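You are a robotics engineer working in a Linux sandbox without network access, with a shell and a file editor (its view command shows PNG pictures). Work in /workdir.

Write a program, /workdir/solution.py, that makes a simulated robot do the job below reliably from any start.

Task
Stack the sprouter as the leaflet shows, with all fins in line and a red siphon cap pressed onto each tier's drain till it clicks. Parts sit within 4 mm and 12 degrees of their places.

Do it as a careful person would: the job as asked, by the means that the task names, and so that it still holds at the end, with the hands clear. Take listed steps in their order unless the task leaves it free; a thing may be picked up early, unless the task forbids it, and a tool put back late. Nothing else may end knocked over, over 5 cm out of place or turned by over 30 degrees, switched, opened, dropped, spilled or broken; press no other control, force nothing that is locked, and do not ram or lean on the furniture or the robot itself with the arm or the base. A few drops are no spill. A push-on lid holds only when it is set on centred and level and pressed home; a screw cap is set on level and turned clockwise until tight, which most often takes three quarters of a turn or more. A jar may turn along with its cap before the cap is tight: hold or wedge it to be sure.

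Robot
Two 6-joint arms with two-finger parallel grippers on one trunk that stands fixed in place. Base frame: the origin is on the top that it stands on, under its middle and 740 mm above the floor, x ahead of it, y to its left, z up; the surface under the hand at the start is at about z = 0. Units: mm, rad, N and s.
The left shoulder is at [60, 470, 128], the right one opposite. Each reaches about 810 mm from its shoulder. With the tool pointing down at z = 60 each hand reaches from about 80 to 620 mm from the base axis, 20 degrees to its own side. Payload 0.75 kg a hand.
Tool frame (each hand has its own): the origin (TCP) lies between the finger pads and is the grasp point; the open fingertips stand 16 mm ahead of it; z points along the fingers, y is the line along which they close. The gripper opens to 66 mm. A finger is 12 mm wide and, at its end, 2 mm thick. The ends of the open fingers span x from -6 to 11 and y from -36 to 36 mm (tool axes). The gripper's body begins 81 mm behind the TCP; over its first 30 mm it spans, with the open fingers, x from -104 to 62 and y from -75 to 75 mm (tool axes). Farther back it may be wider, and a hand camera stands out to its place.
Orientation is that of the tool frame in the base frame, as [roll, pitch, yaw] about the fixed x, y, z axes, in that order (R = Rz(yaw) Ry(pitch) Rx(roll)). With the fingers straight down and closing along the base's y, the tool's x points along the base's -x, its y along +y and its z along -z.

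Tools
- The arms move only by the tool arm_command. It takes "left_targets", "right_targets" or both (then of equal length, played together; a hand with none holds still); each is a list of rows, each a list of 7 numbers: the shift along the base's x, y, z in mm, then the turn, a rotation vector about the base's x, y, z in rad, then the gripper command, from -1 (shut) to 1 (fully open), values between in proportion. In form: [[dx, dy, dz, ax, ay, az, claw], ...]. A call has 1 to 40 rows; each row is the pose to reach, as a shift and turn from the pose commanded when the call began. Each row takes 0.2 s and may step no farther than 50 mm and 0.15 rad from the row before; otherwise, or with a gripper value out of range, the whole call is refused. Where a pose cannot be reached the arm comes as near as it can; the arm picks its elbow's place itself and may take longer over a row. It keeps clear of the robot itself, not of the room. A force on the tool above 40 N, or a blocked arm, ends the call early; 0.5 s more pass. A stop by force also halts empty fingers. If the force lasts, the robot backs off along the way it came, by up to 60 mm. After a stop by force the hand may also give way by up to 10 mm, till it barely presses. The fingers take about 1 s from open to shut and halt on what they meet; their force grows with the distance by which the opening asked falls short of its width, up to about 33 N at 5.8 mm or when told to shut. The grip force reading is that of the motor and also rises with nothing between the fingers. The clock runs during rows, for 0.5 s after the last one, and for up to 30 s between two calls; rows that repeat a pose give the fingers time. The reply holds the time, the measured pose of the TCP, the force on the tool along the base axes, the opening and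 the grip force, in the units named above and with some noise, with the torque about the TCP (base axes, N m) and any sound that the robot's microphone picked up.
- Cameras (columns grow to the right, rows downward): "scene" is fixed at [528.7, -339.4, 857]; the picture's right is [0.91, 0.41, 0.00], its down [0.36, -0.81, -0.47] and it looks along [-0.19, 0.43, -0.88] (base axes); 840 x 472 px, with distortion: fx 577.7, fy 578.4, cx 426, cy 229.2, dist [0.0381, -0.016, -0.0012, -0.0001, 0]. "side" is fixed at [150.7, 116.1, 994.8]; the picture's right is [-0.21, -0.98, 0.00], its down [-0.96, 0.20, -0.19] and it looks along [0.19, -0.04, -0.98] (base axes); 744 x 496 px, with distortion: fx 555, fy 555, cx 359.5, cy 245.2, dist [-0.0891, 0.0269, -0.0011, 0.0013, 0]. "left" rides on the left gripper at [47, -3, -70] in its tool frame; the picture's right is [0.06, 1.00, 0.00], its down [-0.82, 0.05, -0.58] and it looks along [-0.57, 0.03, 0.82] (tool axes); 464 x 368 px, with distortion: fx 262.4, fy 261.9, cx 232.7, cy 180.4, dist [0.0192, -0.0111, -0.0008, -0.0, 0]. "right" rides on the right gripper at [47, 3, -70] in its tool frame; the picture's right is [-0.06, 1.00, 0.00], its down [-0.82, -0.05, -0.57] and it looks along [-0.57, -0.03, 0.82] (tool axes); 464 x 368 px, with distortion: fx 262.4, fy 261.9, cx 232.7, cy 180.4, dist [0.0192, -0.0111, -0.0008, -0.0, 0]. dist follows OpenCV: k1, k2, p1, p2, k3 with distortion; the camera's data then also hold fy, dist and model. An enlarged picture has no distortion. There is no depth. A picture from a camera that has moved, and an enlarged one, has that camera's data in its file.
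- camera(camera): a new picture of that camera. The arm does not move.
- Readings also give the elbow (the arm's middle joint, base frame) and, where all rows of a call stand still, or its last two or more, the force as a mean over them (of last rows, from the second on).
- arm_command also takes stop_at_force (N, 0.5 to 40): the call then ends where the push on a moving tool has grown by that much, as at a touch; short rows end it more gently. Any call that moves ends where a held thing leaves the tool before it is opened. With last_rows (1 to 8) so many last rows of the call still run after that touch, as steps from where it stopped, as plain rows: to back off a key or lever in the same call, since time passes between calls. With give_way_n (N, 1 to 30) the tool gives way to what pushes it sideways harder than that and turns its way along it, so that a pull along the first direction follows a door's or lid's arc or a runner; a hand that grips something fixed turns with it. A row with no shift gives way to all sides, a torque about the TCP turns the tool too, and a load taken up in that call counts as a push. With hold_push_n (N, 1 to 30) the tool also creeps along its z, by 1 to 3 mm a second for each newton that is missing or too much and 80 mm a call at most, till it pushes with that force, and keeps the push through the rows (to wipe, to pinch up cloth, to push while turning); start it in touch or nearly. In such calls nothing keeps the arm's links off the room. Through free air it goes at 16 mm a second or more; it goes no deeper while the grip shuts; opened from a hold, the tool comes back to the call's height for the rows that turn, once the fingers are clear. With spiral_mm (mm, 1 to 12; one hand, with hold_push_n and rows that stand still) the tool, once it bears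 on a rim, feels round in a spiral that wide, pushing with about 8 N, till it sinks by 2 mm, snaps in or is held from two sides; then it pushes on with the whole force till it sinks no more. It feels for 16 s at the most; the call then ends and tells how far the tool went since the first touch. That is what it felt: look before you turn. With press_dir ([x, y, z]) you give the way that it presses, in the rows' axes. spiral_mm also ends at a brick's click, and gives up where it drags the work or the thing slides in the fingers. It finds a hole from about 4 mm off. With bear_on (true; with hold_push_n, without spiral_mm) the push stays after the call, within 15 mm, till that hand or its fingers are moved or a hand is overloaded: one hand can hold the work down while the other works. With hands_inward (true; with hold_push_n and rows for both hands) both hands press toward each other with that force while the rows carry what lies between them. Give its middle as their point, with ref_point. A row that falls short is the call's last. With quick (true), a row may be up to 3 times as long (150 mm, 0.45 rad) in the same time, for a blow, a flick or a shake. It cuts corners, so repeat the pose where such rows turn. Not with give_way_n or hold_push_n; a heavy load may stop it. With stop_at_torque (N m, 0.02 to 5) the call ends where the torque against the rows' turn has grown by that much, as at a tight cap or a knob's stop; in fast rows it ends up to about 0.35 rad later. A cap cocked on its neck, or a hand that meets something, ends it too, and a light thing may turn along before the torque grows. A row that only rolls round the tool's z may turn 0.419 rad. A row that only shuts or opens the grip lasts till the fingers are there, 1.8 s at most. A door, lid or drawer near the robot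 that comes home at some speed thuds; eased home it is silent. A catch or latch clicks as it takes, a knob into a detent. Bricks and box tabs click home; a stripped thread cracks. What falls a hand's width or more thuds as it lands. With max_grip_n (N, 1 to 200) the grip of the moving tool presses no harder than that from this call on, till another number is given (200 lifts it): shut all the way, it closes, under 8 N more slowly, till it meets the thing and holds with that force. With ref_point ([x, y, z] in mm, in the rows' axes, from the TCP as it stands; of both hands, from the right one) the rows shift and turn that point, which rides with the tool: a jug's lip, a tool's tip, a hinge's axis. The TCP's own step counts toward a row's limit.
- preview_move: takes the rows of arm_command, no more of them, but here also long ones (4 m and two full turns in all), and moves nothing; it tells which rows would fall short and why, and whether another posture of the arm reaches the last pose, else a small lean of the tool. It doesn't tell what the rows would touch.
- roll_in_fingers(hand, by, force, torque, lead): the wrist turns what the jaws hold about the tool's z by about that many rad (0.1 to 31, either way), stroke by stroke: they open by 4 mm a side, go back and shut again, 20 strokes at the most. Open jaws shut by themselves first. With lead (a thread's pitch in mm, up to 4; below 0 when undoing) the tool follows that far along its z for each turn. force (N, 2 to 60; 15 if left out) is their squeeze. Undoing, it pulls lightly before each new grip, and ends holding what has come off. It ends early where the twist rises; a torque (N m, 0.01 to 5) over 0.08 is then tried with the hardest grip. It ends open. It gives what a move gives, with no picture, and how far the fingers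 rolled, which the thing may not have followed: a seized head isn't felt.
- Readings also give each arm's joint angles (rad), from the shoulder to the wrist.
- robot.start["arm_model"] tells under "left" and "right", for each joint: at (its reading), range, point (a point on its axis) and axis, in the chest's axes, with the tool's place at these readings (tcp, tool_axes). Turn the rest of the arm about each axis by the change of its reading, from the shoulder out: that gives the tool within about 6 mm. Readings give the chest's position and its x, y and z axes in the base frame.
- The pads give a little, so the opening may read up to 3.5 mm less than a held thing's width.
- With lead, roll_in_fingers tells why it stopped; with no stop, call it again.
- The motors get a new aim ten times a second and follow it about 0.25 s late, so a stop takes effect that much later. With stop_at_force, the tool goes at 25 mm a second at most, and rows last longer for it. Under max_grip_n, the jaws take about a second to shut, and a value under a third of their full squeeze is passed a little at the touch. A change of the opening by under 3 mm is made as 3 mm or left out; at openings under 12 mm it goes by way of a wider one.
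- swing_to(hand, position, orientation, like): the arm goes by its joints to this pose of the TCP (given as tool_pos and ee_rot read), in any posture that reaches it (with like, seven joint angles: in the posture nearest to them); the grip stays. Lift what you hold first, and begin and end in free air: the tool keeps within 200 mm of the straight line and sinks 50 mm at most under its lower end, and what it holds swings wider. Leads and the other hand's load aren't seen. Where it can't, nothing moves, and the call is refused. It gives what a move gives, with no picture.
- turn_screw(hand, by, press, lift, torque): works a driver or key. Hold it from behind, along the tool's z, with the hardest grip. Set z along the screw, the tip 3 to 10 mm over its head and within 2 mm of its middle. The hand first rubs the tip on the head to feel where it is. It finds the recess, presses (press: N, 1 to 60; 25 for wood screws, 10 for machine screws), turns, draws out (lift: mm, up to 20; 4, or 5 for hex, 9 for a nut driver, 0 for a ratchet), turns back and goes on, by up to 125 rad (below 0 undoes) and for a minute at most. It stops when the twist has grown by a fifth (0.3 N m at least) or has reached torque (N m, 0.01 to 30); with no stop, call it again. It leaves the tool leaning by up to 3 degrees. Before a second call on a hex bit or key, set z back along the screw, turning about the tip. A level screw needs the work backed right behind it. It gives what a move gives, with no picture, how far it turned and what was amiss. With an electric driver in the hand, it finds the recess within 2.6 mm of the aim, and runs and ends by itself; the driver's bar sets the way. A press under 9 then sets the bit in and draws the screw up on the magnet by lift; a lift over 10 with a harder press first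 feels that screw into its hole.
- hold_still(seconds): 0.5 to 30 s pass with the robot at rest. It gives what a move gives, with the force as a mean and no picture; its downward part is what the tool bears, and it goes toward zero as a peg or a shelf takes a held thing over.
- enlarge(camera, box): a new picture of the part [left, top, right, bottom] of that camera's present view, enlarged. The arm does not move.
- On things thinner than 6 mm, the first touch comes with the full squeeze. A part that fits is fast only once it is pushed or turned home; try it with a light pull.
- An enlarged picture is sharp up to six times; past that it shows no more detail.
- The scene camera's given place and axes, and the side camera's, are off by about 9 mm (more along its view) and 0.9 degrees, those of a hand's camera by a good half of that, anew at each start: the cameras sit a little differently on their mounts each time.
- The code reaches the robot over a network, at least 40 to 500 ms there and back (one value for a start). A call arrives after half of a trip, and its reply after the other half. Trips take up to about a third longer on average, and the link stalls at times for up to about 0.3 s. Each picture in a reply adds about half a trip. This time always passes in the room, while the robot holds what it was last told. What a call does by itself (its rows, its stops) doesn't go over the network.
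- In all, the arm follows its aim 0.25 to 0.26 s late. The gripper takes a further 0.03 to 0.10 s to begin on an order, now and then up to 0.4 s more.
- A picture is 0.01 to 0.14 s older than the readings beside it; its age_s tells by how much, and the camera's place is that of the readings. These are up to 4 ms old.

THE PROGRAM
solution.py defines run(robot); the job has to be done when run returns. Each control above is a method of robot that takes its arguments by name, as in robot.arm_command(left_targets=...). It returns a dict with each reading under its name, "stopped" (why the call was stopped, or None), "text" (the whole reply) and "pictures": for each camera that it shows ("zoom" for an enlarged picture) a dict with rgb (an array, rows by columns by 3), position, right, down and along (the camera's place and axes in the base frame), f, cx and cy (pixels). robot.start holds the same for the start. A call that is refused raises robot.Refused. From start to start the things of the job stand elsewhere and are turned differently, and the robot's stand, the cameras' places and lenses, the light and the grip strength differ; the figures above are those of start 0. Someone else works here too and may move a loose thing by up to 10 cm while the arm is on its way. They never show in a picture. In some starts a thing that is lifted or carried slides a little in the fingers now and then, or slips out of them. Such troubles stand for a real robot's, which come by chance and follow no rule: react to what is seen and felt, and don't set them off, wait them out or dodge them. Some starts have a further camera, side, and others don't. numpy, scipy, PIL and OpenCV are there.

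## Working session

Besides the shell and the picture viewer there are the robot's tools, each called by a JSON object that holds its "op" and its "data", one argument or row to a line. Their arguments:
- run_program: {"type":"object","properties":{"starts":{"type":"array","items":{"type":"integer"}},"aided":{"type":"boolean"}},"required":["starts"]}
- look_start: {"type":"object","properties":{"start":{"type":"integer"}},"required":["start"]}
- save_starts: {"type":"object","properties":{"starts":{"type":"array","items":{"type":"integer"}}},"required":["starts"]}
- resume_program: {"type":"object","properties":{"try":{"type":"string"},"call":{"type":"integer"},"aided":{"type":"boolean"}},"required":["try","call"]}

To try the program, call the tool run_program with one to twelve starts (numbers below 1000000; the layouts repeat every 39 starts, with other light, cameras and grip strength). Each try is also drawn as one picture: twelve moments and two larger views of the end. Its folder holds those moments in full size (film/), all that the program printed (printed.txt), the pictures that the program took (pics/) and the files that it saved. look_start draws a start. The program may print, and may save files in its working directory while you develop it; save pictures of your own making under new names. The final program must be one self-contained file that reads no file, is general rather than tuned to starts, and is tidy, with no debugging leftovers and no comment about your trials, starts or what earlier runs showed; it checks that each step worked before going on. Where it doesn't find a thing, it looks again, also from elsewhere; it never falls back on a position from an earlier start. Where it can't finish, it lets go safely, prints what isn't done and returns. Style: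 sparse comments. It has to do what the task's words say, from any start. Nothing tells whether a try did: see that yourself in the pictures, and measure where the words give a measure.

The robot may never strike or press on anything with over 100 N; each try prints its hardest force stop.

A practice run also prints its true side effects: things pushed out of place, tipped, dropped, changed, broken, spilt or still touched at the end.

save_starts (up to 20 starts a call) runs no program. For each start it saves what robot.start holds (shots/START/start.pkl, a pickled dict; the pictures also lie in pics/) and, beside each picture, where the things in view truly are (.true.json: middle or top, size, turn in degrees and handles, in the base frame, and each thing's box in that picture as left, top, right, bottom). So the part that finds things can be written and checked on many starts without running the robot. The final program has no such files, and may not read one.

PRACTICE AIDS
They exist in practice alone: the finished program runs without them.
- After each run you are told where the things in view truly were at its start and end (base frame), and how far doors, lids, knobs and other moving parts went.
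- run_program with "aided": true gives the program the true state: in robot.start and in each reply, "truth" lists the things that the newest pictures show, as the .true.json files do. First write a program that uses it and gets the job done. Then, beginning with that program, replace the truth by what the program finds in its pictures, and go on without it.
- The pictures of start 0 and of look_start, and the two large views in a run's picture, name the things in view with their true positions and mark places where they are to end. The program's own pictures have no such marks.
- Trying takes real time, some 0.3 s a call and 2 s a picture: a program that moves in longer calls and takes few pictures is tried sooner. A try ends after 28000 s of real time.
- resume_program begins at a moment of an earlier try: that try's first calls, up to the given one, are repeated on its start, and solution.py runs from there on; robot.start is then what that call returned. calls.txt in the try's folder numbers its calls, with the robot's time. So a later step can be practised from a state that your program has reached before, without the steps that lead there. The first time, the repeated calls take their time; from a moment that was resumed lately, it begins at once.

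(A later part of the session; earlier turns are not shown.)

```bash
cd /workdir; cat src/p0_base.py src/p1_vision.py
```

```text
"""Stacks the sprouter: dish, green tier, cap, yellow tier, cap, teal tier, cap, lid.

Lengths are in mm and angles in rad. The arms and cameras are first calibrated on the
parts themselves; every pose after that is measured again just before it is used.
"""
import collections
import contextlib
import functools
import itertools
import math

import cv2
import numpy as np
from scipy.spatial import ConvexHull
from scipy.spatial.transform import Rotation

DEG = math.pi / 180
UP = np.array([0.0, 0.0, 1.0])

# A part's frame has its origin under its axis and x toward the fin.
TIERS = ("green", "yellow", "teal")
PARTS = ("dish", *TIERS, "lid")
RADIUS, WALL_RADIUS, FOOT_RADIUS, FOOT = 64.0, 62.5, 58.5, 6.0
HEIGHT = {"dish": 40.0, "green": 42.0, "yellow": 42.0, "teal": 42.0, "lid": 10.0}
FIN_END, FIN_HALF, FIN_LOW, FIN_HIGH = 86.0, 3.8, 15.0, 39.3
DRAIN_ANGLE = {"green": 180 * DEG, "yellow": -60 * DEG, "teal": 60 * DEG}
DRAIN_OFFSET, DRAIN_TOP, DRAIN_SEAT, TIER_FLOOR = 31.0, 18.0, 7.5, 4.0
KNOB_RADIUS, KNOB_TOP, VENT_RING = 10.0, 34.0, 38.0
# A cap's frame has its origin in its middle and z toward the closed end.
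CAP_RADIUS, CAP_HALF = 9.0, 12.5

WORK_MIDDLE, WORK_HALF = np.array([340.0, 130.0, 0.0]), (300, 430)
SHOULDER = {"left": np.array([60.0, 470.0, 128.0]), "right": np.array([60.0, -470.0, 128.0])}
UPPER_ARM, FOREARM, HAND, ELBOW_SET = 305.94, 300.0, 199.8, 0.1974
FULL_GAP, TIP, TIP_MIDDLE = 66.0, 16.7, 3.3


class Trouble(Exception):
    """A step went wrong in a way that a new attempt may mend."""


def rot_x(a):
    c, s = math.cos(a), math.sin(a)
    return np.array([[1, 0, 0], [0, c, -s], [0, s, c]])


def rot_y(a):
    c, s = math.cos(a), math.sin(a)
    return np.array([[c, 0, s], [0, 1, 0], [-s, 0, c]])


def rot_z(a):
    c, s = math.cos(a), math.sin(a)
    return np.array([[c, -s, 0], [s, c, 0], [0, 0, 1]])


def turn(vector):
    return cv2.Rodrigues(np.array(vector, float))[0]


def turn_vector(rot):
    return Rotation.from_matrix(rot).as_rotvec()


def norm(v):
    return np.linalg.norm(v, axis=-1)


def unit(v):
    return v / (norm(v)[..., None] + 1e-12)


def wrap(angle, period=2 * math.pi):
    return (angle + period / 2) % period - period / 2


def bearing(v):
    return math.atan2(v[1], v[0])


def ray(angle):
    return np.array([math.cos(angle), math.sin(angle), 0.0])


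def circle(radius, z, count=72):
    a = np.arange(count) * 2 * math.pi / count
    return np.c_[radius * np.cos(a), radius * np.sin(a), np.full(count, z)]


def grid(*ranges):
    return np.array(list(itertools.product(*ranges)), float)


class Pose:
    def __init__(self, pos=(0, 0, 0), rot=np.eye(3)):
        self.pos, self.rot = np.array(pos, float), np.array(rot, float)

    def __matmul__(self, other):
        return Pose(self.apply(other.pos), self.rot @ other.rot)

    def apply(self, points):
        return np.asarray(points) @ self.rot.T + self.pos

    def local(self, points):
        return (np.asarray(points) - self.pos) @ self.rot

    def inverse(self):
        return Pose(-self.pos @ self.rot, self.rot.T)

    def shifted(self, shift):
        return Pose(self.pos + shift, self.rot)

    def nudged(self, six):
        return Pose(self.pos + six[:3], turn(six[3:]) @ self.rot)

    @property
    def yaw(self):
        return bearing(self.rot[:, 0])

    @property
    def axis(self):
        return self.rot[:, 2]

    @property
    def tilt(self):
        return math.acos(np.clip(self.rot[2, 2], -1, 1))


def upright(pos, yaw=0.0):
    return Pose(pos, rot_z(yaw))


def tool_down(yaw, lean=0.0):
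    """Tool pointing down with its camera looking toward yaw, its tip leaning that way."""
    return rot_z(yaw) @ rot_y(-lean) @ np.diag([-1.0, 1.0, -1.0])


def links(hand, q):
    """Tool pose, elbow and wrist for six joint angles."""
    waist = rot_z(q[0])
    elbow = SHOULDER[hand] + waist @ rot_y(q[1] + ELBOW_SET)[:, 2] * UPPER_ARM
    forearm = waist @ rot_y(q[1] + q[2])
    wrist = elbow + forearm[:, 2] * FOREARM
    rot = forearm @ rot_z(q[3]) @ rot_y(q[4]) @ rot_z(q[5])
    return Pose(wrist + rot[:, 2] * HAND, rot), elbow, wrist


def forward(hand, q):
    return links(hand, q)[0]


def inverse(hand, pose):
    """Joint angles with the elbow up; out of reach, those of the stretched arm."""
    w = pose.pos - pose.axis * HAND - SHOULDER[hand]
    d = min(max(math.hypot(*w), 20.0), UPPER_ARM + FOREARM - 1e-6)
    waist, line = math.atan2(w[1], w[0]), math.atan2(math.hypot(w[0], w[1]), w[2])
    upper = line - math.acos((UPPER_ARM ** 2 + d * d - FOREARM ** 2) / (2 * UPPER_ARM * d))
    fore = line + math.acos((FOREARM ** 2 + d * d - UPPER_ARM ** 2) / (2 * FOREARM * d))
    m = (rot_z(waist) @ rot_y(fore)).T @ pose.rot
    return np.array([waist, upper - ELBOW_SET, fore - upper + ELBOW_SET, math.atan2(m[1, 2], m[0, 2]),
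                     math.acos(min(max(m[2, 2], -1), 1)), math.atan2(m[2, 1], -m[2, 0])])




def finger_section(side, gap, back):
    """The four corners of a finger, this far behind its tip, in the tool frame."""
    return grid((TIP_MIDDLE + 5 + 0.22 * back, TIP_MIDDLE - 5 - 0.323 * back),
                side * (gap / 2 + np.array([0.081 * back, 1.8 + 0.373 * back])), [TIP - back])


def finger_shape(side, gap, length):
    return np.r_[finger_section(side, gap, 0), finger_section(side, gap, length)]
# ---------------------------------------------------------------- pictures

def ramp(x, low, high):
    return np.clip((x - low) / (high - low), 0, 1)


def tint(rgb):
    """Log colour ratios and a little brightness: nearly blind to shadows."""
    log = np.log(rgb + 8)
    return np.stack([log[..., 0] - log[..., 1], log[..., 1] - log[..., 2], 0.3 * log.mean(-1)], -1)


def likeness(colour, rgb):
    t = tint(rgb)
    a, b, light = t[..., 0], t[..., 1], rgb.max(-1)
    if colour == "yellow":
        return ramp(b - 1.3 * a, 0.22, 0.42) * ramp(a, -0.18, -0.06) * ramp(b, 0.3, 0.5)
    if colour == "green":
        return ramp(-a, 0.04, 0.16) * ramp(b + 0.55 * a, 0.0, 0.14)
    if colour == "teal":
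        return ramp(-a, 0.1, 0.25) * ramp(-b - 0.55 * a, -0.1, 0.02)
    if colour == "red":
        return ramp(a - b, 0.12, 0.42) * ramp(a, 0.3, 0.55)
    if colour == "white":
        return ramp(-np.abs(a - 0.03), -0.2, -0.12) * ramp(-b, -0.4, -0.26) * ramp(light, 70, 110)
    return ramp(-light, -125, -85) * ramp(-np.hypot(a, b), -0.65, -0.4)


class View:
    """A picture, its camera's pose and the pixels that the fingers hide."""

    def __init__(self, picture, pose):
        self.pose = pose
        self.rgb = cv2.GaussianBlur(picture["rgb"].astype(np.float32), (0, 0), 0.7)
        self.focal = np.array([picture["f"], picture.get("fy", picture["f"])])
        self.centre = np.array([picture["cx"], picture["cy"]])
        self.dist = picture.get("dist")
        self.open = np.zeros(self.rgb.shape[:2], np.float32)
        self.open[3:-3, 3:-3] = 1

    def project(self, points, pose=None):
        p = (pose or self.pose).local(points)
        depth = np.maximum(p[..., 2], 1.0)
        x, y = np.clip(p[..., 0] / depth, -20, 20), np.clip(p[..., 1] / depth, -20, 20)
        if self.dist is not None:
            k1, k2, p1, p2 = self.dist[:4]
            r2 = np.minimum(x * x + y * y, 1.6)
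            gain = 1 + k1 * r2 + k2 * r2 * r2
            x, y = (x * gain + 2 * p1 * x * y + p2 * (r2 + 2 * x * x),
                    y * gain + 2 * p2 * x * y + p1 * (r2 + 2 * y * y))
        return np.stack([x, y], -1) * self.focal + self.centre

    def onto_level(self, pixel, z):
        """The point at height z that shows at this pixel."""
        aim = np.array(pixel, float)
        for _ in range(3):
            way = self.pose.rot @ np.r_[(aim - self.centre) / self.focal, 1]
            aim += pixel - self.project(self.pose.pos + 500 * way)
        return self.pose.pos + way * (z - self.pose.pos[2]) / min(way[2], -1e-3)

    def scale(self, point):
        """Pixels per mm at this point."""
        return self.focal[0] / max(self.pose.local(point)[2], 1.0)

    def sample(self, pixels, image=None):
        image = self.rgb if image is None else image
        flat = pixels.reshape(-1, 2).astype(np.float32)
        padded = np.resize(flat, (len(flat) // 1024 + 1, 1024, 2))
        values = cv2.remap(image, padded, None, cv2.INTER_LINEAR).reshape(-1, *image.shape[2:])
        return values[:len(flat)].reshape(pixels.shape[:-1] + image.shape[2:])

    def shows(self, pixels):
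        return self.sample(pixels, self.open) > 0.99

    def cover(self, points):
        mask = np.zeros(self.open.shape, np.uint8)
        cv2.fillConvexPoly(mask, cv2.convexHull(np.round(self.project(points)).astype(np.int32)), 1)
        return mask

    def hide(self, points, margin=3):
        self.open[cv2.dilate(self.cover(points), np.ones((2 * margin + 1,) * 2, np.uint8)) > 0] = 0


def given_pose(picture):
    u, _, v = np.linalg.svd(np.c_[picture["right"], picture["down"], picture["along"]])
    return Pose(picture["position"], u @ v)


# ---------------------------------------------------------------- fitting shapes to edges

def body_shape(name):
    if name == "dish":
        return np.r_[circle(RADIUS, 1.5), circle(RADIUS, HEIGHT[name])]
    low = 7.5 if name == "lid" else FOOT
    return np.r_[circle(FOOT_RADIUS, 0), circle(RADIUS, low), circle(RADIUS, HEIGHT[name])]


def colour_of(name):
    return "white" if name in ("dish", "lid") else name


FIN_SHAPE = grid((RADIUS - 1, FIN_END - 0.4), (0.3 - FIN_HALF, FIN_HALF - 0.3), (FIN_LOW, FIN_HIGH))
KNOB_SHAPE = np.r_[circle(KNOB_RADIUS, 10, 24), circle(KNOB_RADIUS, KNOB_TOP - 2, 24),
                   circle(KNOB_RADIUS - 2, KNOB_TOP, 24)]
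CAP_SHAPE = np.r_[circle(CAP_RADIUS - 0.1, -CAP_HALF, 36), circle(CAP_RADIUS - 0.1, CAP_HALF - 3, 36),
                  circle(CAP_RADIUS - 2.6, CAP_HALF, 36)]


def shapes_of(name, whole=True):
    """The convex pieces of a thing, each with its colour."""
    if name not in PARTS:
        return [(CAP_SHAPE, "red")]
    extra = (KNOB_SHAPE, "green") if name == "lid" else (FIN_SHAPE, colour_of(name))
    return [(body_shape(name), colour_of(name))] + [extra] * whole


def silhouette(view, shape, pose, count):
    """Evenly spaced points of a convex shape's outline, their pixels and outward normals."""
    flat = view.project(pose.apply(shape))
    order = cv2.convexHull(flat.astype(np.float32), returnPoints=False)[:, 0]
    after = np.roll(order, -1)
    sides = flat[after] - flat[order]
    run = np.r_[0, np.cumsum(norm(sides))]
    at = (np.arange(count) + 0.5) * run[-1] / count
    k = np.clip(np.searchsorted(run, at) - 1, 0, len(order) - 1)
    share = ((at - run[k]) / (run[k + 1] - run[k] + 1e-9))[:, None]
    points = shape[order[k]] * (1 - share) + shape[after[k]] * share
    return points, view.project(pose.apply(points)), unit(sides[k][:, ::-1] * [1, -1])


def outline(view, shapes, pose, count):
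    """The visible outline of a thing: (points, pixels, normals, colour) for each piece."""
    hulls = [cv2.convexHull(view.project(pose.apply(shape)).astype(np.float32)) for shape, _ in shapes]
    pieces = []
    for i, (shape, colour) in enumerate(shapes):
        points, pixels, normals = silhouette(view, shape, pose, count)
        keep = view.shows(pixels)
        for hull, (_, other) in zip(hulls[:i] + hulls[i + 1:], shapes[:i] + shapes[i + 1:]):
            if i == 0 or other == colour:
                keep &= [cv2.pointPolygonTest(hull, (float(u), float(v)), True) < -2 for u, v in pixels]
        pieces.append((points[keep], pixels[keep], normals[keep], colour))
    return pieces


def find_edges(view, pixels, normals, colour, reach):
    """Where along each normal the colour ends, and whether there is such an edge."""
    steps = np.arange(-round(reach) - 3, round(reach) + 3.1, 0.5)
    along = pixels[:, None] + steps[None, :, None] * normals[:, None]
    rgb = view.sample(along)
    t, like = tint(rgb), likeness(colour, rgb)
    contrast = norm(t[:, 8:-4] - t[:, 4:-8])
    inside, outside = np.maximum(like[:, 1:-11], like[:, 3:-9]), like[:, 10:-2]
    score = np.minimum(contrast, 0.25 + 0.25 * contrast) * (0.15 + inside) * (1.2 - 0.8 * outside)
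    score *= view.shows(along[:, 6:-6])
    best = score.argmax(1)
    rows = np.arange(len(best))
    step = rgb[rows, best + 10] - rgb[rows, best + 2]
    slope = np.maximum(((rgb[:, 2:] - rgb[:, :-2]) * step[:, None]).sum(2), 0) ** 2
    slope *= np.abs(np.arange(slope.shape[1]) - (best + 5)[:, None]) <= 3
    shift = (slope * steps[1:-1]).sum(1) / (slope.sum(1) + 1e-9)
    found = (score[rows, best] > 0.025) & (best > 0) & (best < score.shape[1] - 1)
    return pixels + shift[:, None] * normals, found


class Edges:
    """Edge pixels that were matched to points on a thing's outline."""

    def __init__(self, view, shapes, pose, reach, count=120):
        rows, self.sought, self.full = [np.zeros((0, 7))], 0, count
        for points, pixels, normals, colour in outline(view, shapes, pose, count):
            if len(points):
                edge, found = find_edges(view, pixels, normals, colour, reach)
                rows.append(np.c_[points, edge, normals][found])
                self.sought += len(points)
        self.view, self.rows = view, np.vstack(rows)

    def misfit(self, pose, camera=None):
        pixels = self.view.project(pose.apply(self.rows[:, :3]), camera)
        return ((pixels - self.rows[:, 3:5]) * self.rows[:, 5:]).sum(1)

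    def agreement(self, pose, camera=None, within=1.0):
        """The share of the visible outline that lies on an edge."""
        if self.sought < 0.15 * self.full:
            return 0.0
        return (np.abs(self.misfit(pose, camera)) < within).sum() / self.sought


def solve(misfit, spread, softness, start=None):
    """Robust least squares in pixels, each unknown held to zero by its spread."""
    spread = np.array(spread, float)
    x = np.zeros(len(spread)) if start is None else start / spread
    for _ in range(6):
        r = misfit(x * spread)
        jac = np.array([(misfit((x + 1e-3 * e) * spread) - r) * 1e3 for e in np.eye(len(x))]).T
        weighted = jac.T / (1 + (r / softness) ** 2) / max(softness, 0.6) ** 2
        step = np.linalg.solve(weighted @ jac + np.eye(len(x)), -weighted @ r - x)
        x += step
        if np.abs(step).max() < 2e-3:
            break
    return x * spread


def fit_pose(view, shapes, guess, spread, reach):
    """Refines a pose; spread says how far it may shift and turn along the guess's axes."""
    def placed(x):
        return guess @ Pose(x[:3], turn(x[3:]))

    x = np.zeros(6)
    for pixels in (reach, reach, max(reach / 2, 3), max(reach / 4, 2), 2, 2):
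        edges = Edges(view, shapes, placed(x), pixels)
        if len(edges.rows) < 12:
            return guess, 0.0
        x = solve(lambda y: edges.misfit(placed(y)), spread, 0.2 * pixels, x)
    return placed(x), edges.agreement(placed(x), within=max(1.0, 0.25 * view.scale(guess.pos)))


# ---------------------------------------------------------------- finding things

def body_scores(view, name, centres):
    """How well a part's body would match the picture at each of these places."""
    colour, top = colour_of(name), HEIGHT[name]
    low = 7.5 if name == "lid" else 3.0
    spokes = circle(1, 0, 32)
    facing = (view.pose.pos - centres) @ spokes.T > RADIUS
    rim = centres[:, None] + RADIUS * spokes + np.where(facing, low, top)[..., None] * UP
    pixels = view.project(rim)
    outward = unit(view.project(rim + spokes) - pixels)
    span = np.maximum(3.5 * view.focal[0] / norm(rim - view.pose.pos), 2.0)[..., None] * outward
    inner, outer = view.sample(pixels - span), view.sample(pixels + span)
    seen = view.shows(pixels - span) & view.shows(pixels + span)
    match = (ramp(norm(tint(inner) - tint(outer)), 0.03, 0.16) * likeness(colour, inner)
             * (1 - 0.5 * likeness(colour, outer)))
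    score = (match * seen).sum(1) / np.maximum(seen.sum(1), 20)
    if colour == "white":
        middle = view.project(centres[:, None] + np.r_[circle(5, 26, 4), [[0, 0, 30]]])
        knob = likeness("green", view.sample(middle)).max(1)
        plate = likeness("white", view.sample(view.project(centres[:, None] + circle(50, top, 8)))).mean(1)
        score *= (0.3 + 0.7 * (knob if name == "lid" else 1 - knob)) * (0.4 + 0.6 * plate)
    return score


def find_body(view, name, middle, half_size, z=0.0):
    """The best place for a part within a box, refined on its edges, and how well it fits."""
    centres = grid(*(np.arange(m - h, m + h + 1, 3.0) for m, h in zip(middle[:2], half_size)), [z])
    probes = view.project(centres[:, None] + circle(WALL_RADIUS - 1, HEIGHT[name], 6))
    centres = centres[(likeness(colour_of(name), view.sample(probes)) > 0.3).sum(1) >= 2]
    if not len(centres):
        return None, 0.0
    scores = np.concatenate([body_scores(view, name, c) for c in np.array_split(centres, len(centres) // 4000 + 1)])
    if scores.max() < 0.3:
        return None, 0.0
    guess = upright(centres[scores.argmax()])
    pose, agreement = fit_pose(view, shapes_of(name, False), guess, [5, 5, 3, 0.01, 0.01, 1e-6],
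                               max(4.0, 5 * view.scale(guess.pos)))
    return pose, min(agreement, 1.6 * scores.max())


def find_fin(view, name, pose):
    """The pose turned about its axis so that the fin matches best, and how well."""
    colour, shapes = colour_of(name), shapes_of(name)
    span = max(1.5, 1.5 * view.scale(pose.pos))
    body = cv2.dilate(view.cover(pose.apply(shapes[0][0])), np.ones((5, 5), np.uint8)).astype(np.float32)
    scores = []
    for yaw in np.arange(0, 360, 1.5) * DEG:
        _, pixels, normals = silhouette(view, FIN_SHAPE, pose @ upright([0, 0, 0], yaw), 40)
        seen = view.shows(pixels) & (view.sample(pixels, body) < 0.01)
        inner, outer = view.sample(pixels - span * normals), view.sample(pixels + span * normals)
        match = (ramp(norm(tint(inner) - tint(outer)), 0.03, 0.16) * likeness(colour, inner)
                 * (1 - 0.5 * likeness(colour, outer)))
        scores.append((match * seen).sum() / max(seen.sum(), 12))
    return pose @ upright([0, 0, 0], np.argmax(scores) * 1.5 * DEG), max(scores)


def find_vents(view, pose):
    """The lid's pose turned so that its ring of eight vents matches."""
    angles = np.arange(-22, 23) * DEG
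    rings = [pose.apply(circle(VENT_RING, HEIGHT["lid"], 8) @ rot_z(a).T) for a in angles]
    light = view.sample(view.project(np.array(rings))).sum(-1)
    return pose @ upright([0, 0, 0], angles[(light / np.median(light + 1, 0)).sum(1).argmin()])


def find_bore(view, near):
    """The middle of the drain's dark bore on the level of near, or None."""
    places = near + grid(*[np.arange(-6, 6.01, 0.2)] * 2, [0])
    light = np.log(view.rgb.sum(-1) + 20)
    ring, disc = (view.project(places[:, None] + circle(radius, 0, 12)) for radius in (2.9, 1.5))
    score = np.sort(view.sample(ring, light), 1)[:, 2] - np.sort(view.sample(disc, light), 1)[:, -2]
    score *= view.shows(disc).all(1)
    if score.max() < 0.2:
        return None
    weights = np.maximum(score - 0.7 * score.max(), 0) * (norm(places - places[score.argmax()]) < 2)
    return np.average(places, 0, weights)


def red_spots(view, z=CAP_RADIUS):
    """Places at this height where a red blob of a cap's size shows, the reddest first."""
    mask = ((likeness("red", view.rgb) > 0.5) & (view.open > 0)).astype(np.uint8)
    mask = cv2.morphologyEx(mask, cv2.MORPH_CLOSE, np.ones((3, 3), np.uint8))
    spots = []
    for contour in cv2.findContours(mask, cv2.RETR_EXTERNAL, cv2.CHAIN_APPROX_SIMPLE)[0]:
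        moments = cv2.moments(cv2.convexHull(contour))
        if moments["m00"] < 12:
            continue
        pixel = np.array([moments["m10"], moments["m01"]]) / moments["m00"]
        spot = view.onto_level(pixel, z)
        slant = view.pose.local(spot)[2] / norm(spot - view.pose.pos)
        area = moments["m00"] * slant / view.scale(spot) ** 2
        t = tint(view.sample(pixel + grid((-1, 0, 1), (-1, 0, 1)) * math.sqrt(moments["m00"]) / 4))
        redness = np.percentile(t[:, 0] - t[:, 1], 75)
        if 130 < area < 720 and redness > 0.4:
            spots.append((redness, spot))
    return [spot for _, spot in sorted(spots, key=lambda s: -s[0])]


def lying_cap(pos, heading):
    """A cap on its side with its closed end toward heading; its x points down."""
    return Pose(pos, rot_z(heading) @ rot_y(math.pi / 2))


def fit_cap(view, near, floor):
    """Tries a cap lying in all directions and standing on either end; best pose and its fit."""
    spots = [s for s in red_spots(view, floor + CAP_RADIUS) if norm((s - near)[:2]) < 30]
    if not spots:
        return None, 0.0
    spot = min(spots, key=lambda s: norm(s - near))
    high = view.onto_level(view.project(spot), floor + CAP_HALF)
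    guesses = [(lying_cap(spot, h * 30 * DEG), [1.5, 4, 4, 0.4, 0.01, 1e-6]) for h in range(12)]
    guesses += [(Pose(high, rot_x(a)), [4, 4, 1.5, 0.01, 0.01, 1e-6]) for a in (0, math.pi)]
    best = (math.inf, None, 0.0)
    for guess, spread in guesses:
        pose, agreement = fit_pose(view, shapes_of("cap"), guess, spread, 3.5 * view.scale(spot))
        edges = Edges(view, shapes_of("cap"), pose, max(3.0, 2 * view.scale(spot)))
        misses = np.minimum(np.abs(edges.misfit(pose)) / view.scale(spot), 1.0)
        cost = (misses.sum() + edges.sought - len(misses)) / max(edges.sought, 1)
        cost += 0.01 * abs(pose.pos[2] - guess.pos[2])
        if agreement > 0 and cost < best[0]:
            best = (cost, pose, agreement)
    return best[1:]


def fit_fingers(pictures, mount):
    """Edges of the open fingers, which stand still while the background changes."""
    view = View(dict(pictures[0], rgb=np.percentile([p["rgb"] for p in pictures], 75, axis=0)), mount)
    shapes = [(finger_shape(side, FULL_GAP, 80), "dark") for side in (-1, 1)]
    points, _, normals = (np.vstack(c) for c in zip(*(silhouette(view, s, Pose(), 900) for s, _ in shapes)))
    tips = points[:, 2] > TIP - 22
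    shifts = grid(range(-8, 9, 2), range(-8, 9, 2), range(-18, 19, 3)) @ mount.rot.T
    pixels = view.project(points[tips] - shifts[:, None])
    light = np.log(view.rgb.mean(-1) + 8)
    step = view.sample(pixels + 4 * normals[tips], light) - view.sample(pixels - 4 * normals[tips], light)
    view.pose = mount.shifted(shifts[step.sum(1).argmax()])
    for reach in (6, 4, 2):
        edges = Edges(view, shapes, Pose(), reach, 900)
        edges.rows = edges.rows[edges.rows[:, 2] > TIP - 22]
        view.pose = view.pose.nudged(solve(lambda x: edges.misfit(Pose(), view.pose.nudged(x)),
                                           [5] * 3 + [0.002] * 3, 0.2 * reach))
    return edges
```

```bash
cd /workdir; cat src/p2_arm.py
```

```text
# ---------------------------------------------------------------- keeping clear

# Spheres (x, y, z, radius) round the gripper's rail, cameras and motor.
GRIPPER_BODY = np.array([(0, y, -98, 27) for y in (-52, -26, 0, 26, 52)]
                        + [(50, 0, -74, 16), (40, 0, -98, 18), (-45, 0, -108, 22), (0, 0, -135, 42), (0, 0, -185, 42)]
                        + [(x, y, z, 16) for x, z in ((-80, -101), (-92, -118)) for y in (-13, 13)], float)


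@functools.lru_cache(maxsize=None)
def gripper_spheres(gap):
    rows = []
    for side, back in itertools.product((-1, 1), (0, 4, 8, 12, 17, 22, 28, 35, 43, 52, 62, 74)):
        a, b, c, d = finger_section(side, gap, back)
        for t in np.linspace(0, 1, 4 + back // 8):
            rows += [(*(a + t * (c - a)), 0), (*(b + t * (d - b)), 0)]
    return np.r_[rows, GRIPPER_BODY]


def drain_of(name):
    return DRAIN_OFFSET * ray(DRAIN_ANGLE[name])


def thing_distance(name, points):
    """Rough distance to a thing from points given in its frame."""
    x, y, z = points.T
    r = np.hypot(x, y)
    if name not in PARTS:
        return np.maximum(r - CAP_RADIUS, np.abs(z) - CAP_HALF)
    if name == "lid":
        return np.minimum(np.maximum(r - RADIUS, z - HEIGHT[name]), np.maximum(r - KNOB_RADIUS, z - KNOB_TOP))
    pieces = [np.maximum(np.abs(r - WALL_RADIUS) - 1.5, z - HEIGHT[name]), np.maximum(r - RADIUS, z - TIER_FLOOR),
              np.maximum(np.maximum(np.abs(x - 75) - 11, np.abs(y) - FIN_HALF), z - FIN_HIGH)]
    if name in TIERS:
        pieces.append(np.maximum(norm(points[:, :2] - drain_of(name)[:2]) - 5, z - DRAIN_TOP))
    return np.min(pieces, 0)


def load_spheres(name):
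    if name not in PARTS:
        return np.array([[0, 0, z, 11.0] for z in (-4, 4)])
    centres = np.r_[circle(56, 8, 24), circle(28, 8, 8), [[0, 0, 8]]]
    if name != "lid":
        centres = np.r_[centres, circle(56, 30, 24), [[78, 0, 22], [78, 0, 33]]]
    return np.c_[centres, np.full(len(centres), 8.0)]


class Room:
    """Where the parts and caps are, and the patch of table that they show to be free."""

    def __init__(self, things=(), fence=None, back=0.0):
        self.things, self.fence, self.back = dict(things), fence, back

    def changed(self, name, pose=None):
        """A copy with one thing put elsewhere or taken away."""
        things = {**self.things, name: pose}
        return Room({key: p for key, p in things.items() if p is not None}, self.fence, self.back)

    def fence_in(self):
        middles = [WORK_MIDDLE] + [self.things[name].pos for name in PARTS if name in self.things]
        rims = np.vstack([middle + circle(RADIUS + 12, 0, 16) for middle in middles])
        self.fence, self.back = ConvexHull(rims[:, :2]).equations, rims[:, 0].max() - 12

    def outside(self, points):
        """How far points lie beyond the parts' patch of table."""
        return (points[..., :2] @ self.fence[:, :2].T + self.fence[:, 2]).max(-1)

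    def distance(self, points):
        nearest = norm(points[:, :2]) - 45
        for base in SHOULDER.values():
            nearest = np.minimum(nearest, np.maximum(norm(points[:, :2] - base[:2]) - 105, points[:, 2] - 170))
        for name, pose in self.things.items():
            nearest = np.minimum(nearest, thing_distance(name, pose.local(points)))
        return nearest

    def free_spots(self, radius, pitch):
        """Places on the table with this much room round them."""
        spots = grid(np.arange(100, 640, pitch), np.arange(-300, 560, pitch), [0])
        spots = spots[self.outside(spots) < -0.6 * radius]
        return spots[np.minimum(self.distance(spots + 3 * UP), self.distance(spots + 25 * UP)) > radius]


# ---------------------------------------------------------------- one arm

JOINT_LOW = np.array([-1.9, -1.7, 0.6, -2.9, 0.35, -2.95])
JOINT_HIGH = np.array([1.9, 1.13, 2.95, 2.9, 2.12, 2.95])
FRICTION = np.array([0.22, 0.42, 0.3, 0.08, 0.08, 0.15]) * DEG
STIFFNESS = np.array([60, 300, 270, 15, 45, 10]) * 1e3  # N mm / rad


def between(a, b, share):
    return Pose(a.pos + share * (b.pos - a.pos), turn(share * turn_vector(b.rot @ a.rot.T)) @ a.rot)


def steps_for(a, b, length, angle):
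    return max(1, math.ceil(max(norm(b.pos - a.pos) / length, norm(turn_vector(b.rot @ a.rot.T)) / angle)))


class Arm:
    """Poses and joints here are true ones: the motors' readings plus calibrated offsets."""

    def __init__(self, robot, hand, room):
        self.robot, self.hand, self.room = robot, hand, room
        self.offsets, self.stick = np.zeros(6), np.zeros(6)
        self.claw, self.load, self.heard, self.reluctance, self.parked = 1.0, None, "", 0.0, False
        self.note(robot.start)
        self.aim = self.read
        self.mount = self.given_mount = self.read.inverse() @ given_pose(robot.start["pictures"][hand])

    def note(self, reply):
        self.reply, self.gap = reply, reply[self.hand + "_finger_gap"]
        self.heard += str(reply.get("heard", ""))
        self.read = Pose(reply[self.hand + "_tool_pos"],
                         Rotation.from_euler("xyz", reply[self.hand + "_ee_rot"]).as_matrix())

    @property
    def joints(self):
        return inverse(self.hand, self.read) + self.offsets

    @property
    def pose(self):
        return forward(self.hand, self.joints)

    def reach(self, pose, slack=0.0):
        """Joints for a pose, or None if it is near a limit or a singular posture."""
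        q = inverse(self.hand, pose)
        return q if np.all((q > JOINT_LOW - slack) & (q < JOINT_HIGH + slack)) else None

    def hold(self, name, held):
        spheres = load_spheres(name)
        self.load = np.c_[held.apply(spheres[:, :3]), spheres[:, 3]]

    def body(self, q, gap):
        """Centres and radii of spheres round the gripper, its load and the forearm."""
        tool, elbow, wrist = links(self.hand, q)
        spheres = gripper_spheres(round(gap))
        if self.load is not None:
            spheres = np.r_[spheres, self.load]
        forearm = np.linspace(wrist, 0.6 * elbow + 0.4 * wrist, 4)
        return np.r_[tool.apply(spheres[:, :3]), forearm], np.r_[spheres[:, 3], [42] * 4]

    def clearance(self, q, gap, room=None):
        """Least distance to things, and least height over the table."""
        centres, radii = self.body(q, gap)
        return ((room or self.room).distance(centres) - radii).min(), (centres[:, 2] - radii).min()

    def overhang(self, q, gap):
        """How far the hand stands out toward whatever may lie or rise beyond the parts."""
        centres, radii = self.body(q, gap)
        low = centres[:, 2] - radii
        behind = centres[:, 0] + radii - self.room.back - 0.25 * centres[:, 2]
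        beside = np.minimum(self.room.outside(centres) + 0.5 * radii, 62 - low)
        return max(np.max(behind[(low > 30) & (low < 290)], initial=0.0), np.max(2 * beside[radii > 12], initial=0.0))

    def stance(self, pose, gap, room):
        """How awkward it is to open the fingers at a pose and rise from it; None if it can't be done."""
        q = self.reach(pose)
        if q is None or self.reach(pose.shifted(45 * UP)) is None:
            return None
        things, table = self.clearance(q, gap, room)
        if things < 2.5 or table < 1.4:
            return None
        cramped = np.maximum(0.25 - np.minimum(q - JOINT_LOW, JOINT_HIGH - q), 0).sum()
        return 0.3 * max(6 - things, 0) + 3 * cramped + 0.2 * self.overhang(q, gap)

    def send(self, aims, **options):
        """Plays poses of the motors' own frame; returns why the call ended early, if it did."""
        rows = [[float(v) for v in (*(a.pos - self.aim.pos), *turn_vector(a.rot @ self.aim.rot.T), self.claw)]
                for a in aims]
        self.note(self.robot.arm_command(**{self.hand + "_targets": rows}, **options))
        cut = self.reply["stopped"] or next((key for key in self.reply if "out of reach" in key), None)
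        self.aim = self.read if cut else aims[-1]
        if cut:
            self.stick = np.zeros(6)
        return cut

    def follow(self, path, stride=35.0, free=True):
        """Runs through joint waypoints, leading each joint by its friction."""
        q, stick, aims = self.joints, self.stick, []
        for goal in path:
            stick = np.where(np.abs(goal - q) > 0.06 * DEG, np.sign(goal - q) * FRICTION, stick)
            count = math.ceil(max(np.abs(goal - q) @ [600, 600, 450, 200, 200, 0] / 3 / stride, 1))
            while True:
                poses = [forward(self.hand, p - self.offsets + stick) for p in np.linspace(q, goal, count + 1)]
                if all(steps_for(a, b, stride, stride / 320) == 1 for a, b in zip(poses, poses[1:])):
                    break
                count += 1 + count // 8
            aims += poses[1:]
            q = goal
        aims.append(aims[-1])
        for first in range(0, len(aims), 18):
            cut = self.send(aims[first:first + 18])
            if cut:
                raise Trouble(f"the {self.hand} arm stopped: {cut}")
        self.stick = stick
        if free:
            self.aim = forward(self.hand, self.joints - self.offsets + stick)

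    def straight(self, start, *goals):
        """Joint waypoints along straight lines through poses, or None."""
        path = [self.reach(start, 0.07)]
        for a, b in zip((start, *goals), goals):
            count = steps_for(a, b, 25, 0.1)
            path += [self.reach(between(a, b, k / count), 0.07) for k in range(1, count + 1)]
        if any(q is None for q in path) or np.abs(np.diff(path, axis=0)).max() > 0.6:
            return None
        return path[1:]

    def slide(self, *goals, stride=25.0, free=True):
        path = self.straight(self.pose, *goals)
        if path is None:
            raise Trouble(f"the {self.hand} arm cannot go straight there")
        self.follow(path, stride, free)

    def settle(self, goal, within=0.7):
        """Goes straight to a pose and works off what friction and weight leave."""
        for _ in range(6):
            self.slide(goal)
            if steps_for(self.pose, goal, within, 0.5 * DEG) == 1:
                break

    def lower(self, goal, first, last):
        """Feels its way down over a pose; the height at which it met something, or None."""
        for height in np.arange(first, last - 0.1, -3.0):
            self.slide(goal.shifted(height * UP), free=False)
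            reached = self.pose.pos[2] - goal.pos[2]
            if reached - height > 2.4:
                return reached
        return None

    def press(self, point, limit):
        """Pushes a point of the tool straight down until something snaps, the hold slides or the limit is met."""
        q, base, self.heard = self.joints, inverse(self.hand, self.aim), ""
        top = forward(self.hand, q).apply(point)[2]
        lever = np.array([top - forward(self.hand, q + 1e-4 * e).apply(point)[2] for e in np.eye(6)]) / 1e-4
        for force in np.arange(4, limit + 1, 3):
            if self.send([forward(self.hand, base + force * lever / STIFFNESS)] * 3):
                return
            if "snap" in self.heard or top - self.pose.apply(point)[2] > 4.5:
                break
        self.send([forward(self.hand, base)] * 2)

    def is_clear(self, path, margin, room=None):
        for a, b in zip(path, path[1:]):
            for q in np.linspace(a, b, 2 + int(np.abs(b - a) @ [30, 30, 22, 10, 10, 7]))[1:]:
                things, table = self.clearance(q, self.gap, room)
                if things < margin or table < 30:
                    return False
        return True

    def travel(self, goal):
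        """Goes to a joint posture, by way of a higher one if need be."""
        start, random = self.joints, np.random.default_rng(0)
        margin = min(12, *(self.clearance(q, self.gap)[0] - 2 for q in (start, goal)))
        limit = max(self.overhang(q, self.gap) for q in (start, goal)) + 3
        for attempt in range(200):
            via = (start + goal) / 2
            if attempt:
                via += random.normal(0, [0.2, 0.2, 0.2, 0.3, 0.3, 0.3]) - [0, min(0.03 * attempt, 0.5), 0, 0, 0, 0]
                via = np.clip(via, JOINT_LOW, JOINT_HIGH)
            way = np.r_[np.linspace(start, via, 9), np.linspace(via, goal, 9)]
            if all(self.overhang(q, self.gap) < limit + attempt / 10 for q in way):
                if self.is_clear([start, via, goal], margin):
                    self.parked = False
                    return self.follow([via, goal])
        raise Trouble(f"the {self.hand} arm finds no clear way")

    def headroom(self, pose):
        """The pose raised as far as is useful and within reach."""
        raised = [pose.shifted(rise * UP) for rise in (85, 70, 55, 45, 30, 15, 5)]
        return next((p for p in raised if self.reach(p) is not None), raised[-1])

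    def approach(self, pose, rise):
        self.travel(inverse(self.hand, self.headroom(pose)))
        self.settle(pose.shifted(rise * UP), 1.5)

    def withdraw(self):
        self.slide(self.headroom(self.pose))

    def park(self):
        if not self.parked:
            self.claw = 1.0
            self.travel(inverse(self.hand, Pose(SHOULDER[self.hand] + [190, 0, 130], tool_down(0))))
            self.parked = True

    def set_opening(self, gap):
        self.claw = 2 * gap / FULL_GAP - 1

    def grip(self, gap):
        self.set_opening(gap)
        self.send([self.aim] * 3)

    def view_of(self, picture):
        q = inverse(self.hand, given_pose(picture) @ self.given_mount.inverse())
        tool = forward(self.hand, q + self.offsets)
        view = View(picture, tool @ self.mount)
        view.tool = tool
        for side in (-1, 1):
            for shape in (finger_shape(side, self.gap, 80),
                          grid((-20, 26), side * (self.gap / 2 + np.array([14, 60])), (-60, -43))):
                view.hide(tool.apply(shape), round(view.focal[0] / 130))
        return view

    def look(self):
        return self.view_of(self.robot.camera(camera=self.hand)["pictures"][self.hand])

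    def zoom(self, view, point, half):
        """An enlarged view of what lies within half mm of a point in the present view."""
        size = np.array(view.open.shape[::-1])
        span = np.clip(half * view.scale(point) / size[1], 1 / 12, 0.5) * size
        middle = np.clip(view.project(point), span, size - span)
        box = [int(v) for v in np.r_[middle - span, middle + span]]
        return self.view_of(self.robot.enlarge(camera=self.hand, box=box)["pictures"]["zoom"])

    def vantage(self, point, yaw, lean, distance):
        """The tool pose from which the camera sees a point clear of the fingers."""
        rot = tool_down(yaw, lean)
        return Pose(point - rot @ (self.mount.pos + distance * np.array([-0.36, 0, 0.933])), rot)

    def view_from_above(self, point, distance, unlike=()):
        """Takes the camera over a point, by preference from another side than the given postures."""
        options, now = [], self.joints
        for yaw, lean, nearer in itertools.product(range(0, 360, 20), (-12, 0, 12, 24, 36), (1, 0.85, 0.7)):
            q = self.reach(self.vantage(point, yaw * DEG, lean * DEG, distance * nearer))
            if q is not None:
                repeats = sum(max(1.5 - norm(q - other), 0) for other in unlike)
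                options.append((0.3 * norm(q - now) + max(lean, 0) / 15 + 8 * (1 - nearer) + 3 * repeats, q))
        options = [(cost + 0.2 * self.overhang(q, FULL_GAP), q) for cost, q in sorted(options, key=lambda o: o[0])
                   if min(self.clearance(q, FULL_GAP)) > 30]
        if not options:
            raise Trouble(f"the {self.hand} arm cannot look there")
        self.claw = 1.0
        self.travel(min(options, key=lambda o: o[0])[1])
        return self.look()
```

```bash
cd /workdir; cat src/p3_calib.py src/p4_plan.py src/devwrap.py build.sh
```

```text
# ---------------------------------------------------------------- calibration

def sightings(view):
    found = {name: find_body(view, name, WORK_MIDDLE, WORK_HALF) for name in PARTS}
    return {name: hit for name, hit in found.items() if hit[1] > 0.45}


def consensus(seen):
    """For each part, the place on which most of its sightings agree."""
    places = {}
    for name in PARTS:
        hits = [found[name] for found in seen if name in found]
        votes = [[q ** 2 * (norm(other.pos - pose.pos) < 50) for other, q in hits] for pose, _ in hits]
        if hits:
            middle = np.average([pose.pos for pose, _ in hits], 0, max(votes, key=sum))
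            places[name] = upright(middle * [1, 1, 0])
    return places


def varied_postures(arm, count):
    """Postures that look at the parts and differ from each other as much as they can."""
    random, options = np.random.default_rng(1), []
    points = [WORK_MIDDLE] + [arm.room.things[name].pos for name in PARTS if name in arm.room.things]
    while len(options) < 150:
        a, b = random.integers(len(points), size=2)
        point = 0.7 * points[a] + 0.3 * points[b] + random.normal(0, 25, 3) * [1, 1, 0]
        q = arm.reach(arm.vantage(point, random.uniform(-math.pi, math.pi), random.uniform(-30, 25) * DEG,
                                  random.uniform(260, 340)))
        if q is not None and q[4] > 0.55 and abs(q[3]) < 1.4 and arm.overhang(q, FULL_GAP) == 0:
            things, table = arm.clearance(q, FULL_GAP)
            if things > 60 and table > 120:
                options.append(q)
    chosen = [options[0]]
    while len(chosen) < count:
        chosen.append(max(options, key=lambda q: norm((q - np.array(chosen)) * [2, 2, 1.5, 1, 1.5, 0.5]).min()))
    return sorted(chosen, key=lambda q: q[5])


def adjust(arm, pictures, readings):
    """Fits joint offsets, the camera's mount and the parts' places to all pictures at once."""
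    mounts = [read.inverse() @ given_pose(picture) for read, picture in zip(readings, pictures)]
    arm.given_mount = functools.reduce(lambda mean, k: between(mean, mounts[k], 1 / (k + 1)),
                                       range(len(mounts)), mounts[0])
    arm.offsets = np.zeros(6)
    fingers = fit_fingers(pictures, arm.given_mount)
    arm.mount = first_mount = fingers.view.pose
    views = [arm.view_of(picture) for picture in pictures]
    postures = [inverse(arm.hand, view.tool) for view in views]
    seen = [sightings(view) for view in views]
    places = consensus(seen)
    names = list(places)

    def state(x):
        return (x[:6], first_mount.nudged(x[6:12]),
                {name: places[name].shifted([*shift, 0]) for name, shift in zip(names, x[12:].reshape(-1, 2))})

    def misfit(x):
        offsets, mount, parts = state(x)
        cameras = [forward(arm.hand, q + offsets) @ mount for q in postures]
        drift = np.mean([forward(arm.hand, q + offsets).pos - forward(arm.hand, q).pos for q in postures], 0)
        return np.concatenate([drift / 8, fingers.misfit(Pose(), mount)]
                              + [edges.misfit(parts[name], cameras[k]) for k, name, edges in matches])

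    spread = [0.02] * 6 + [3] * 3 + [0.003] * 3 + [20] * 2 * len(names)
    matches = [(k, name, Edges(views[k], shapes_of(name, False), pose, 2)) for k, found in enumerate(seen)
               for name, (pose, _) in found.items() if norm(pose.pos - places[name].pos) < 50]
    x = None
    for softness in (10, 3, 1):
        x = solve(misfit, spread, softness, x)
    for reach in (4, 2, 2):
        arm.offsets, arm.mount, parts = state(x)
        views = [arm.view_of(picture) for picture in pictures]
        matches = [(k, name, Edges(view, shapes_of(name, False), parts[name], reach))
                   for k, view in enumerate(views) for name in names]
        matches = [(k, name, edges) for k, name, edges in matches if edges.agreement(parts[name], within=reach) > 0.5]
        x = solve(misfit, spread, 0.2 * reach, x)
    arm.offsets, arm.mount, parts = state(x)
    good = [(k, name) for k, name, edges in matches if edges.agreement(parts[name]) > 0.45]
    return [arm.view_of(pictures[k]) for k in sorted({k for k, _ in good})], {name: parts[name] for _, name in good}


def calibrate(arm):
    pictures, readings = [], []
    for q in varied_postures(arm, 9):
        arm.travel(q)
        pictures.append(arm.robot.camera(camera=arm.hand)["pictures"][arm.hand])
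        readings.append(arm.read)
    return adjust(arm, pictures, readings)


# ---------------------------------------------------------------- choosing holds and ways

Grasp = collections.namedtuple("Grasp", "tool gap width cost")
Move = collections.namedtuple("Move", "cost arm start grasp goal")
YAWS = np.arange(0, 360, 15) * DEG


def pinch(point, rot, depth=0.0):
    """The tool pose that has a point between the fingers, this far behind their tips."""
    return Pose(point, rot) @ Pose([-TIP_MIDDLE, 0, depth - TIP])


def part_grasps(name):
    grasps = []
    for yaw, lean in itertools.product(YAWS, np.array([0, 15, -15, 28, -28, 40, -40]) * DEG):
        if name == "lid":
            grasps.append(Grasp(pinch(20 * UP, tool_down(yaw, lean), 4), 36, 20, 3 * lean ** 2))
        else:
            grasps += [Grasp(pinch(WALL_RADIUS * ray(yaw) + 26 * UP, tool_down(yaw + side, lean), 10), 20, 3,
                             5 * lean ** 2) for side in (-90 * DEG, 90 * DEG)]
    return grasps


def side_grasp(slant, flip, tip, cost=0.0, roll=0.0, gap=32):
    """A hold across a cap; slant is the tool's angle from the closed end toward the cap's top side."""
    z, y = np.array([math.sin(slant), 0, -math.cos(slant)]), np.array([0.0, flip, 0.0])
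    return Grasp(upright([0, 0, 0], roll) @ pinch(tip, np.c_[np.cross(y, z), y, z]), gap, 18, cost)


FLIPS = (1, -1)
FITTING_GRASPS = [side_grasp(a * DEG, flip, [0.1 * a, 0, -3], a / 10) for a in (0, 12, 24, 34) for flip in FLIPS]
RAISING_GRASPS = [side_grasp(45 * DEG, flip, [3, 0, -3]) for flip in FLIPS]
TOPPLING_GRASPS = [side_grasp(135 * DEG, flip, [3, 0, 3]) for flip in FLIPS]
FETCHING_GRASPS = (
    [side_grasp((90 + a) * DEG, flip, [3.5 if a or roll else 5, 0, 0], abs(a) / 20 + abs(roll) / 10 + (32 - gap) / 5,
                roll * DEG, gap)
     for a in (0, 20, -20, 35, -35) for roll, gap in ((0, 32), (0, 25), (14, 25), (-14, 25)) for flip in FLIPS]
    + [Grasp(Pose(rot=rot_y(-math.pi / 2)) @ pinch(-3.5 * UP, tool_down(flip * math.pi / 2, a * DEG)), 33, 25,
             3 + abs(a) / 20) for a in (0, 20, -20, 35, -35) for flip in FLIPS])


def spun(pose, angles=YAWS):
    return [pose @ upright([0, 0, 0], angle) for angle in angles]


def carry_poses(start, goal):
    """Level poses of a part from over its place to over its goal, low for as long as possible."""
    low = max(start.pos[2] + 25, 62)
    high = max(goal.pos[2] + 32, low)
    length = norm((goal.pos - start.pos)[:2]) + 1e-6
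    stops = [(0, low), (max(1 - 215 / length, 0), low), (max(1 - 160 / length, 0), high), (1, high)]
    poses = [between(start, goal, share) for share, _ in stops]
    return [pose.shifted((z - pose.pos[2]) * UP) for pose, (_, z) in zip(poses, stops)]


def picks(arms, starts, grasps, room):
    found = []
    for arm, start, grasp in itertools.product(arms, starts, grasps):
        cost = arm.stance(start @ grasp.tool, grasp.gap, room)
        if cost is not None:
            found.append(Move(cost + grasp.cost + arm.reluctance, arm, start, grasp, None))
    return sorted(found, key=lambda move: move.cost)


def moves(name, options, goals, room):
    """The picks that can be put down at one of the (pose, cost) goals, easiest first."""
    found = []
    for goal, extra in goals:
        after, costs = room.changed(name, goal), {}
        for move in options:
            key = (move.arm.hand, id(move.grasp))
            if key not in costs:
                costs[key] = move.arm.stance(goal @ move.grasp.tool, move.grasp.gap, after)
            if costs[key] is not None:
                way = inverse(move.arm.hand, goal @ move.grasp.tool) - inverse(move.arm.hand, move.start @ move.grasp.tool)
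                found.append(move._replace(cost=move.cost + costs[key] + extra + 0.2 * norm(way), goal=goal))
    return sorted(found, key=lambda move: move.cost)


def can_carry(name, move, room):
    arm, tool = move.arm, move.grasp.tool
    poses = [pose @ tool for pose in carry_poses(move.start, move.goal)]
    path = arm.straight(move.start @ tool, *poses, move.goal @ tool)
    if path is None:
        return False
    arm.hold(name, tool.inverse())
    clear = arm.is_clear([arm.reach(poses[0], 0.07)] + arm.straight(*poses), 8, room.changed(name))
    arm.load = None
    return clear


def plan_part(arms, name, goals, room, detour=True):
    """A move of a part onto one of its goals or, failing that, to a better place on the table."""
    options = picks(arms, [room.things[name]], part_grasps(name), room)
    direct = moves(name, options, [(goal, 0) for goal in goals], room)
    best = next((move for move in direct[:60] if can_carry(name, move, room)), None)
    if not detour or best and best.cost < 7:
        return best
    spots = room.changed(name).free_spots(RADIUS + 8, 30)
    places = [(upright(spot, yaw), norm(spot - goals[0].pos * [1, 1, 0]) / 100) for spot in spots for yaw in YAWS[::2]
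              if room.changed(name).distance(upright(spot, yaw).apply([[FIN_END, 0, 25]]))[0] > 15]
    tried = []
    for move in moves(name, options[:60:4], places, room):
        if len(tried) < 12 and not any(move.goal is goal for goal in tried) and can_carry(name, move, room):
            tried.append(move.goal)
            then = plan_part(arms, name, goals, room.changed(name, move.goal), False)
            if then and (best is None or move.cost + then.cost < best.cost):
                return move
    return best


def plan_fitting(arms, name, seat, room):
    options = picks(arms, spun(room.things[name], YAWS[::2]), FITTING_GRASPS, room)
    return next(iter(moves(name, options, [(goal, 0) for goal in spun(seat)], room)), None)


def plan_cap(arms, name, seat, room):
    """The next move of a cap: onto its seat if it stands, upright if it lies, else to where it can be raised."""
    pose = room.things[name]
    spots = room.changed(name).free_spots(26, 25)
    fitter = min(arms, key=lambda arm: norm(SHOULDER[arm.hand] - seat.pos))
    roomy = np.maximum(45 - room.changed(name).distance(spots + 9 * UP), 0) / 15
    far = np.maximum(norm((spots - SHOULDER[fitter.hand])[:, :2]) - 520, 0) / 30
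    stands = [(upright(spot + CAP_HALF * UP, yaw), cost) for spot, cost in zip(spots, roomy + far) if cost < 3.5
              for yaw in YAWS[::2]]
    if pose.tilt < 0.4:
        fitting = plan_fitting(arms, name, seat, room)
        if fitting:
            return fitting
        options = picks(arms, spun(pose, YAWS[::2]), FITTING_GRASPS, room)
        return next(iter(moves(name, options[:3], stands, room)), None)
    if pose.tilt > math.pi - 0.4:
        options, raising = picks(arms, spun(pose), TOPPLING_GRASPS, room), None
    else:
        raising = next(iter(moves(name, picks(arms, [pose], RAISING_GRASPS, room), stands, room)), None)
        if raising and raising.cost < 6:
            return raising
        options = picks(arms, [pose], FETCHING_GRASPS, room)
    beds = []
    for (spot, cost), yaw in itertools.product(zip(spots, roomy), YAWS[::2]):
        bed = lying_cap(spot + CAP_RADIUS * UP, yaw)
        beds += [(bed, cost + then.cost) for then in picks(arms, [bed], RAISING_GRASPS, room.changed(name, bed))[:1]]
    laying = next(iter(moves(name, options[:4], sorted(beds, key=lambda bed: bed[1])[:150], room)), None)
    return raising if raising and (laying is None or raising.cost < laying.cost + 3) else laying


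# ---- development only
import pickle, time, traceback
np.set_printoptions(precision=2, suppress=True, linewidth=170)
LOG = []
class Logged:
    def __init__(self, robot):
        self._r = robot; self.start = robot.start; self.Refused = robot.Refused; self.truth = robot.start.get('truth')
        LOG.append(('start', {}, robot.start)); self.n = 0
    def __getattr__(self, name):
        def call(**kw):
            r = getattr(self._r, name)(**kw); self.n += 1
            LOG.append((name, kw, r))
            if r.get('truth') is not None: self.truth = r['truth']
            return r
        return call
def mark(tag, **kw): LOG.append(('mark', dict(kw, tag=tag), {}))
def flat(p): return None if p is None else np.r_[p.pos, p.yaw / DEG, p.tilt / DEG]
def show_truth(robot, *words):
    robot.camera(camera='scene')
    for t in robot.truth or []:
        if any(w in t['name'] for w in words): print('   T', t['name'], t['centre'], 'yaw', t.get('yaw'), 'tilt', t.get('tilt'), t.get('foot_top_z'))
def err(arm, goal): return np.r_[arm.pose.pos - goal.pos, turn_vector(arm.pose.rot @ goal.rot.T) / DEG]
NOTES = []; ROBOT = [None]
def note(*a):
    NOTES.append(f'[{ROBOT[0].n}] ' + ' '.join(str(np.round(x, 1) if isinstance(x, np.ndarray) else round(float(x), 2) if isinstance(x, float) else x) for x in a))
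def print(*a, _p=print, **k):
    NOTES.append(f'[{ROBOT[0].n}] ' + ' '.join(map(str, a))); _p(*a, **k)
def spy(job, arm, name):
    if job.robot.truth is None: return
    v = arm.look()
    if name not in PARTS and job.carrying: arm.zoom(v, arm.pose.apply([3, 0, 12]), 25)
    job.robot.camera(camera='scene')
    held = job.carrying and job.carrying[1].grasp.tool.inverse()
    mark('spy', name=name, tool=(arm.pose.pos, arm.pose.rot), held=held and (held.pos, held.rot), hand=arm.hand, gap=arm.gap, offsets=arm.offsets, mount=(arm.mount.pos, arm.mount.rot), given=(arm.given_mount.pos, arm.given_mount.rot))
    word = {'green': 'wheat', 'yellow': 'lentil', 'teal': 'radish', 'lid': 'lid'}.get(name, 'cap'); where = (arm.pose @ held).pos if held else job.things[name].pos
    T = [t for t in job.robot.truth if word in t['name']]
    if T:
        t = min(T, key=lambda t: norm(np.array(t['centre']) - where)); note('   spy', name, where, 'true', t['centre'], t['yaw'], 'tilt', t['tilt'], t['foot_top_z'], 'gap', arm.gap)
_run = run
def run(robot):
    r = ROBOT[0] = Logged(robot)
    try: _run(r)
    except Exception: traceback.print_exc(file=__import__('sys').stdout)
    finally:
        print('calls', r.n); pickle.dump(LOG, open('log.pkl', 'wb')); open('notes.txt', 'w').write('\n'.join(NOTES) + '\n')
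#!/bin/bash
# build.sh            final program
# build.sh dev [x.py] with logging (and an experiment's run)
cd /workdir
if [ "$1" = dev ]; then cat src/p[0-9]*.py $2 src/devwrap.py > solution.py; else cat src/p[0-9]*.py > solution.py; fi
python3 -m py_compile solution.py && wc -l solution.py
```

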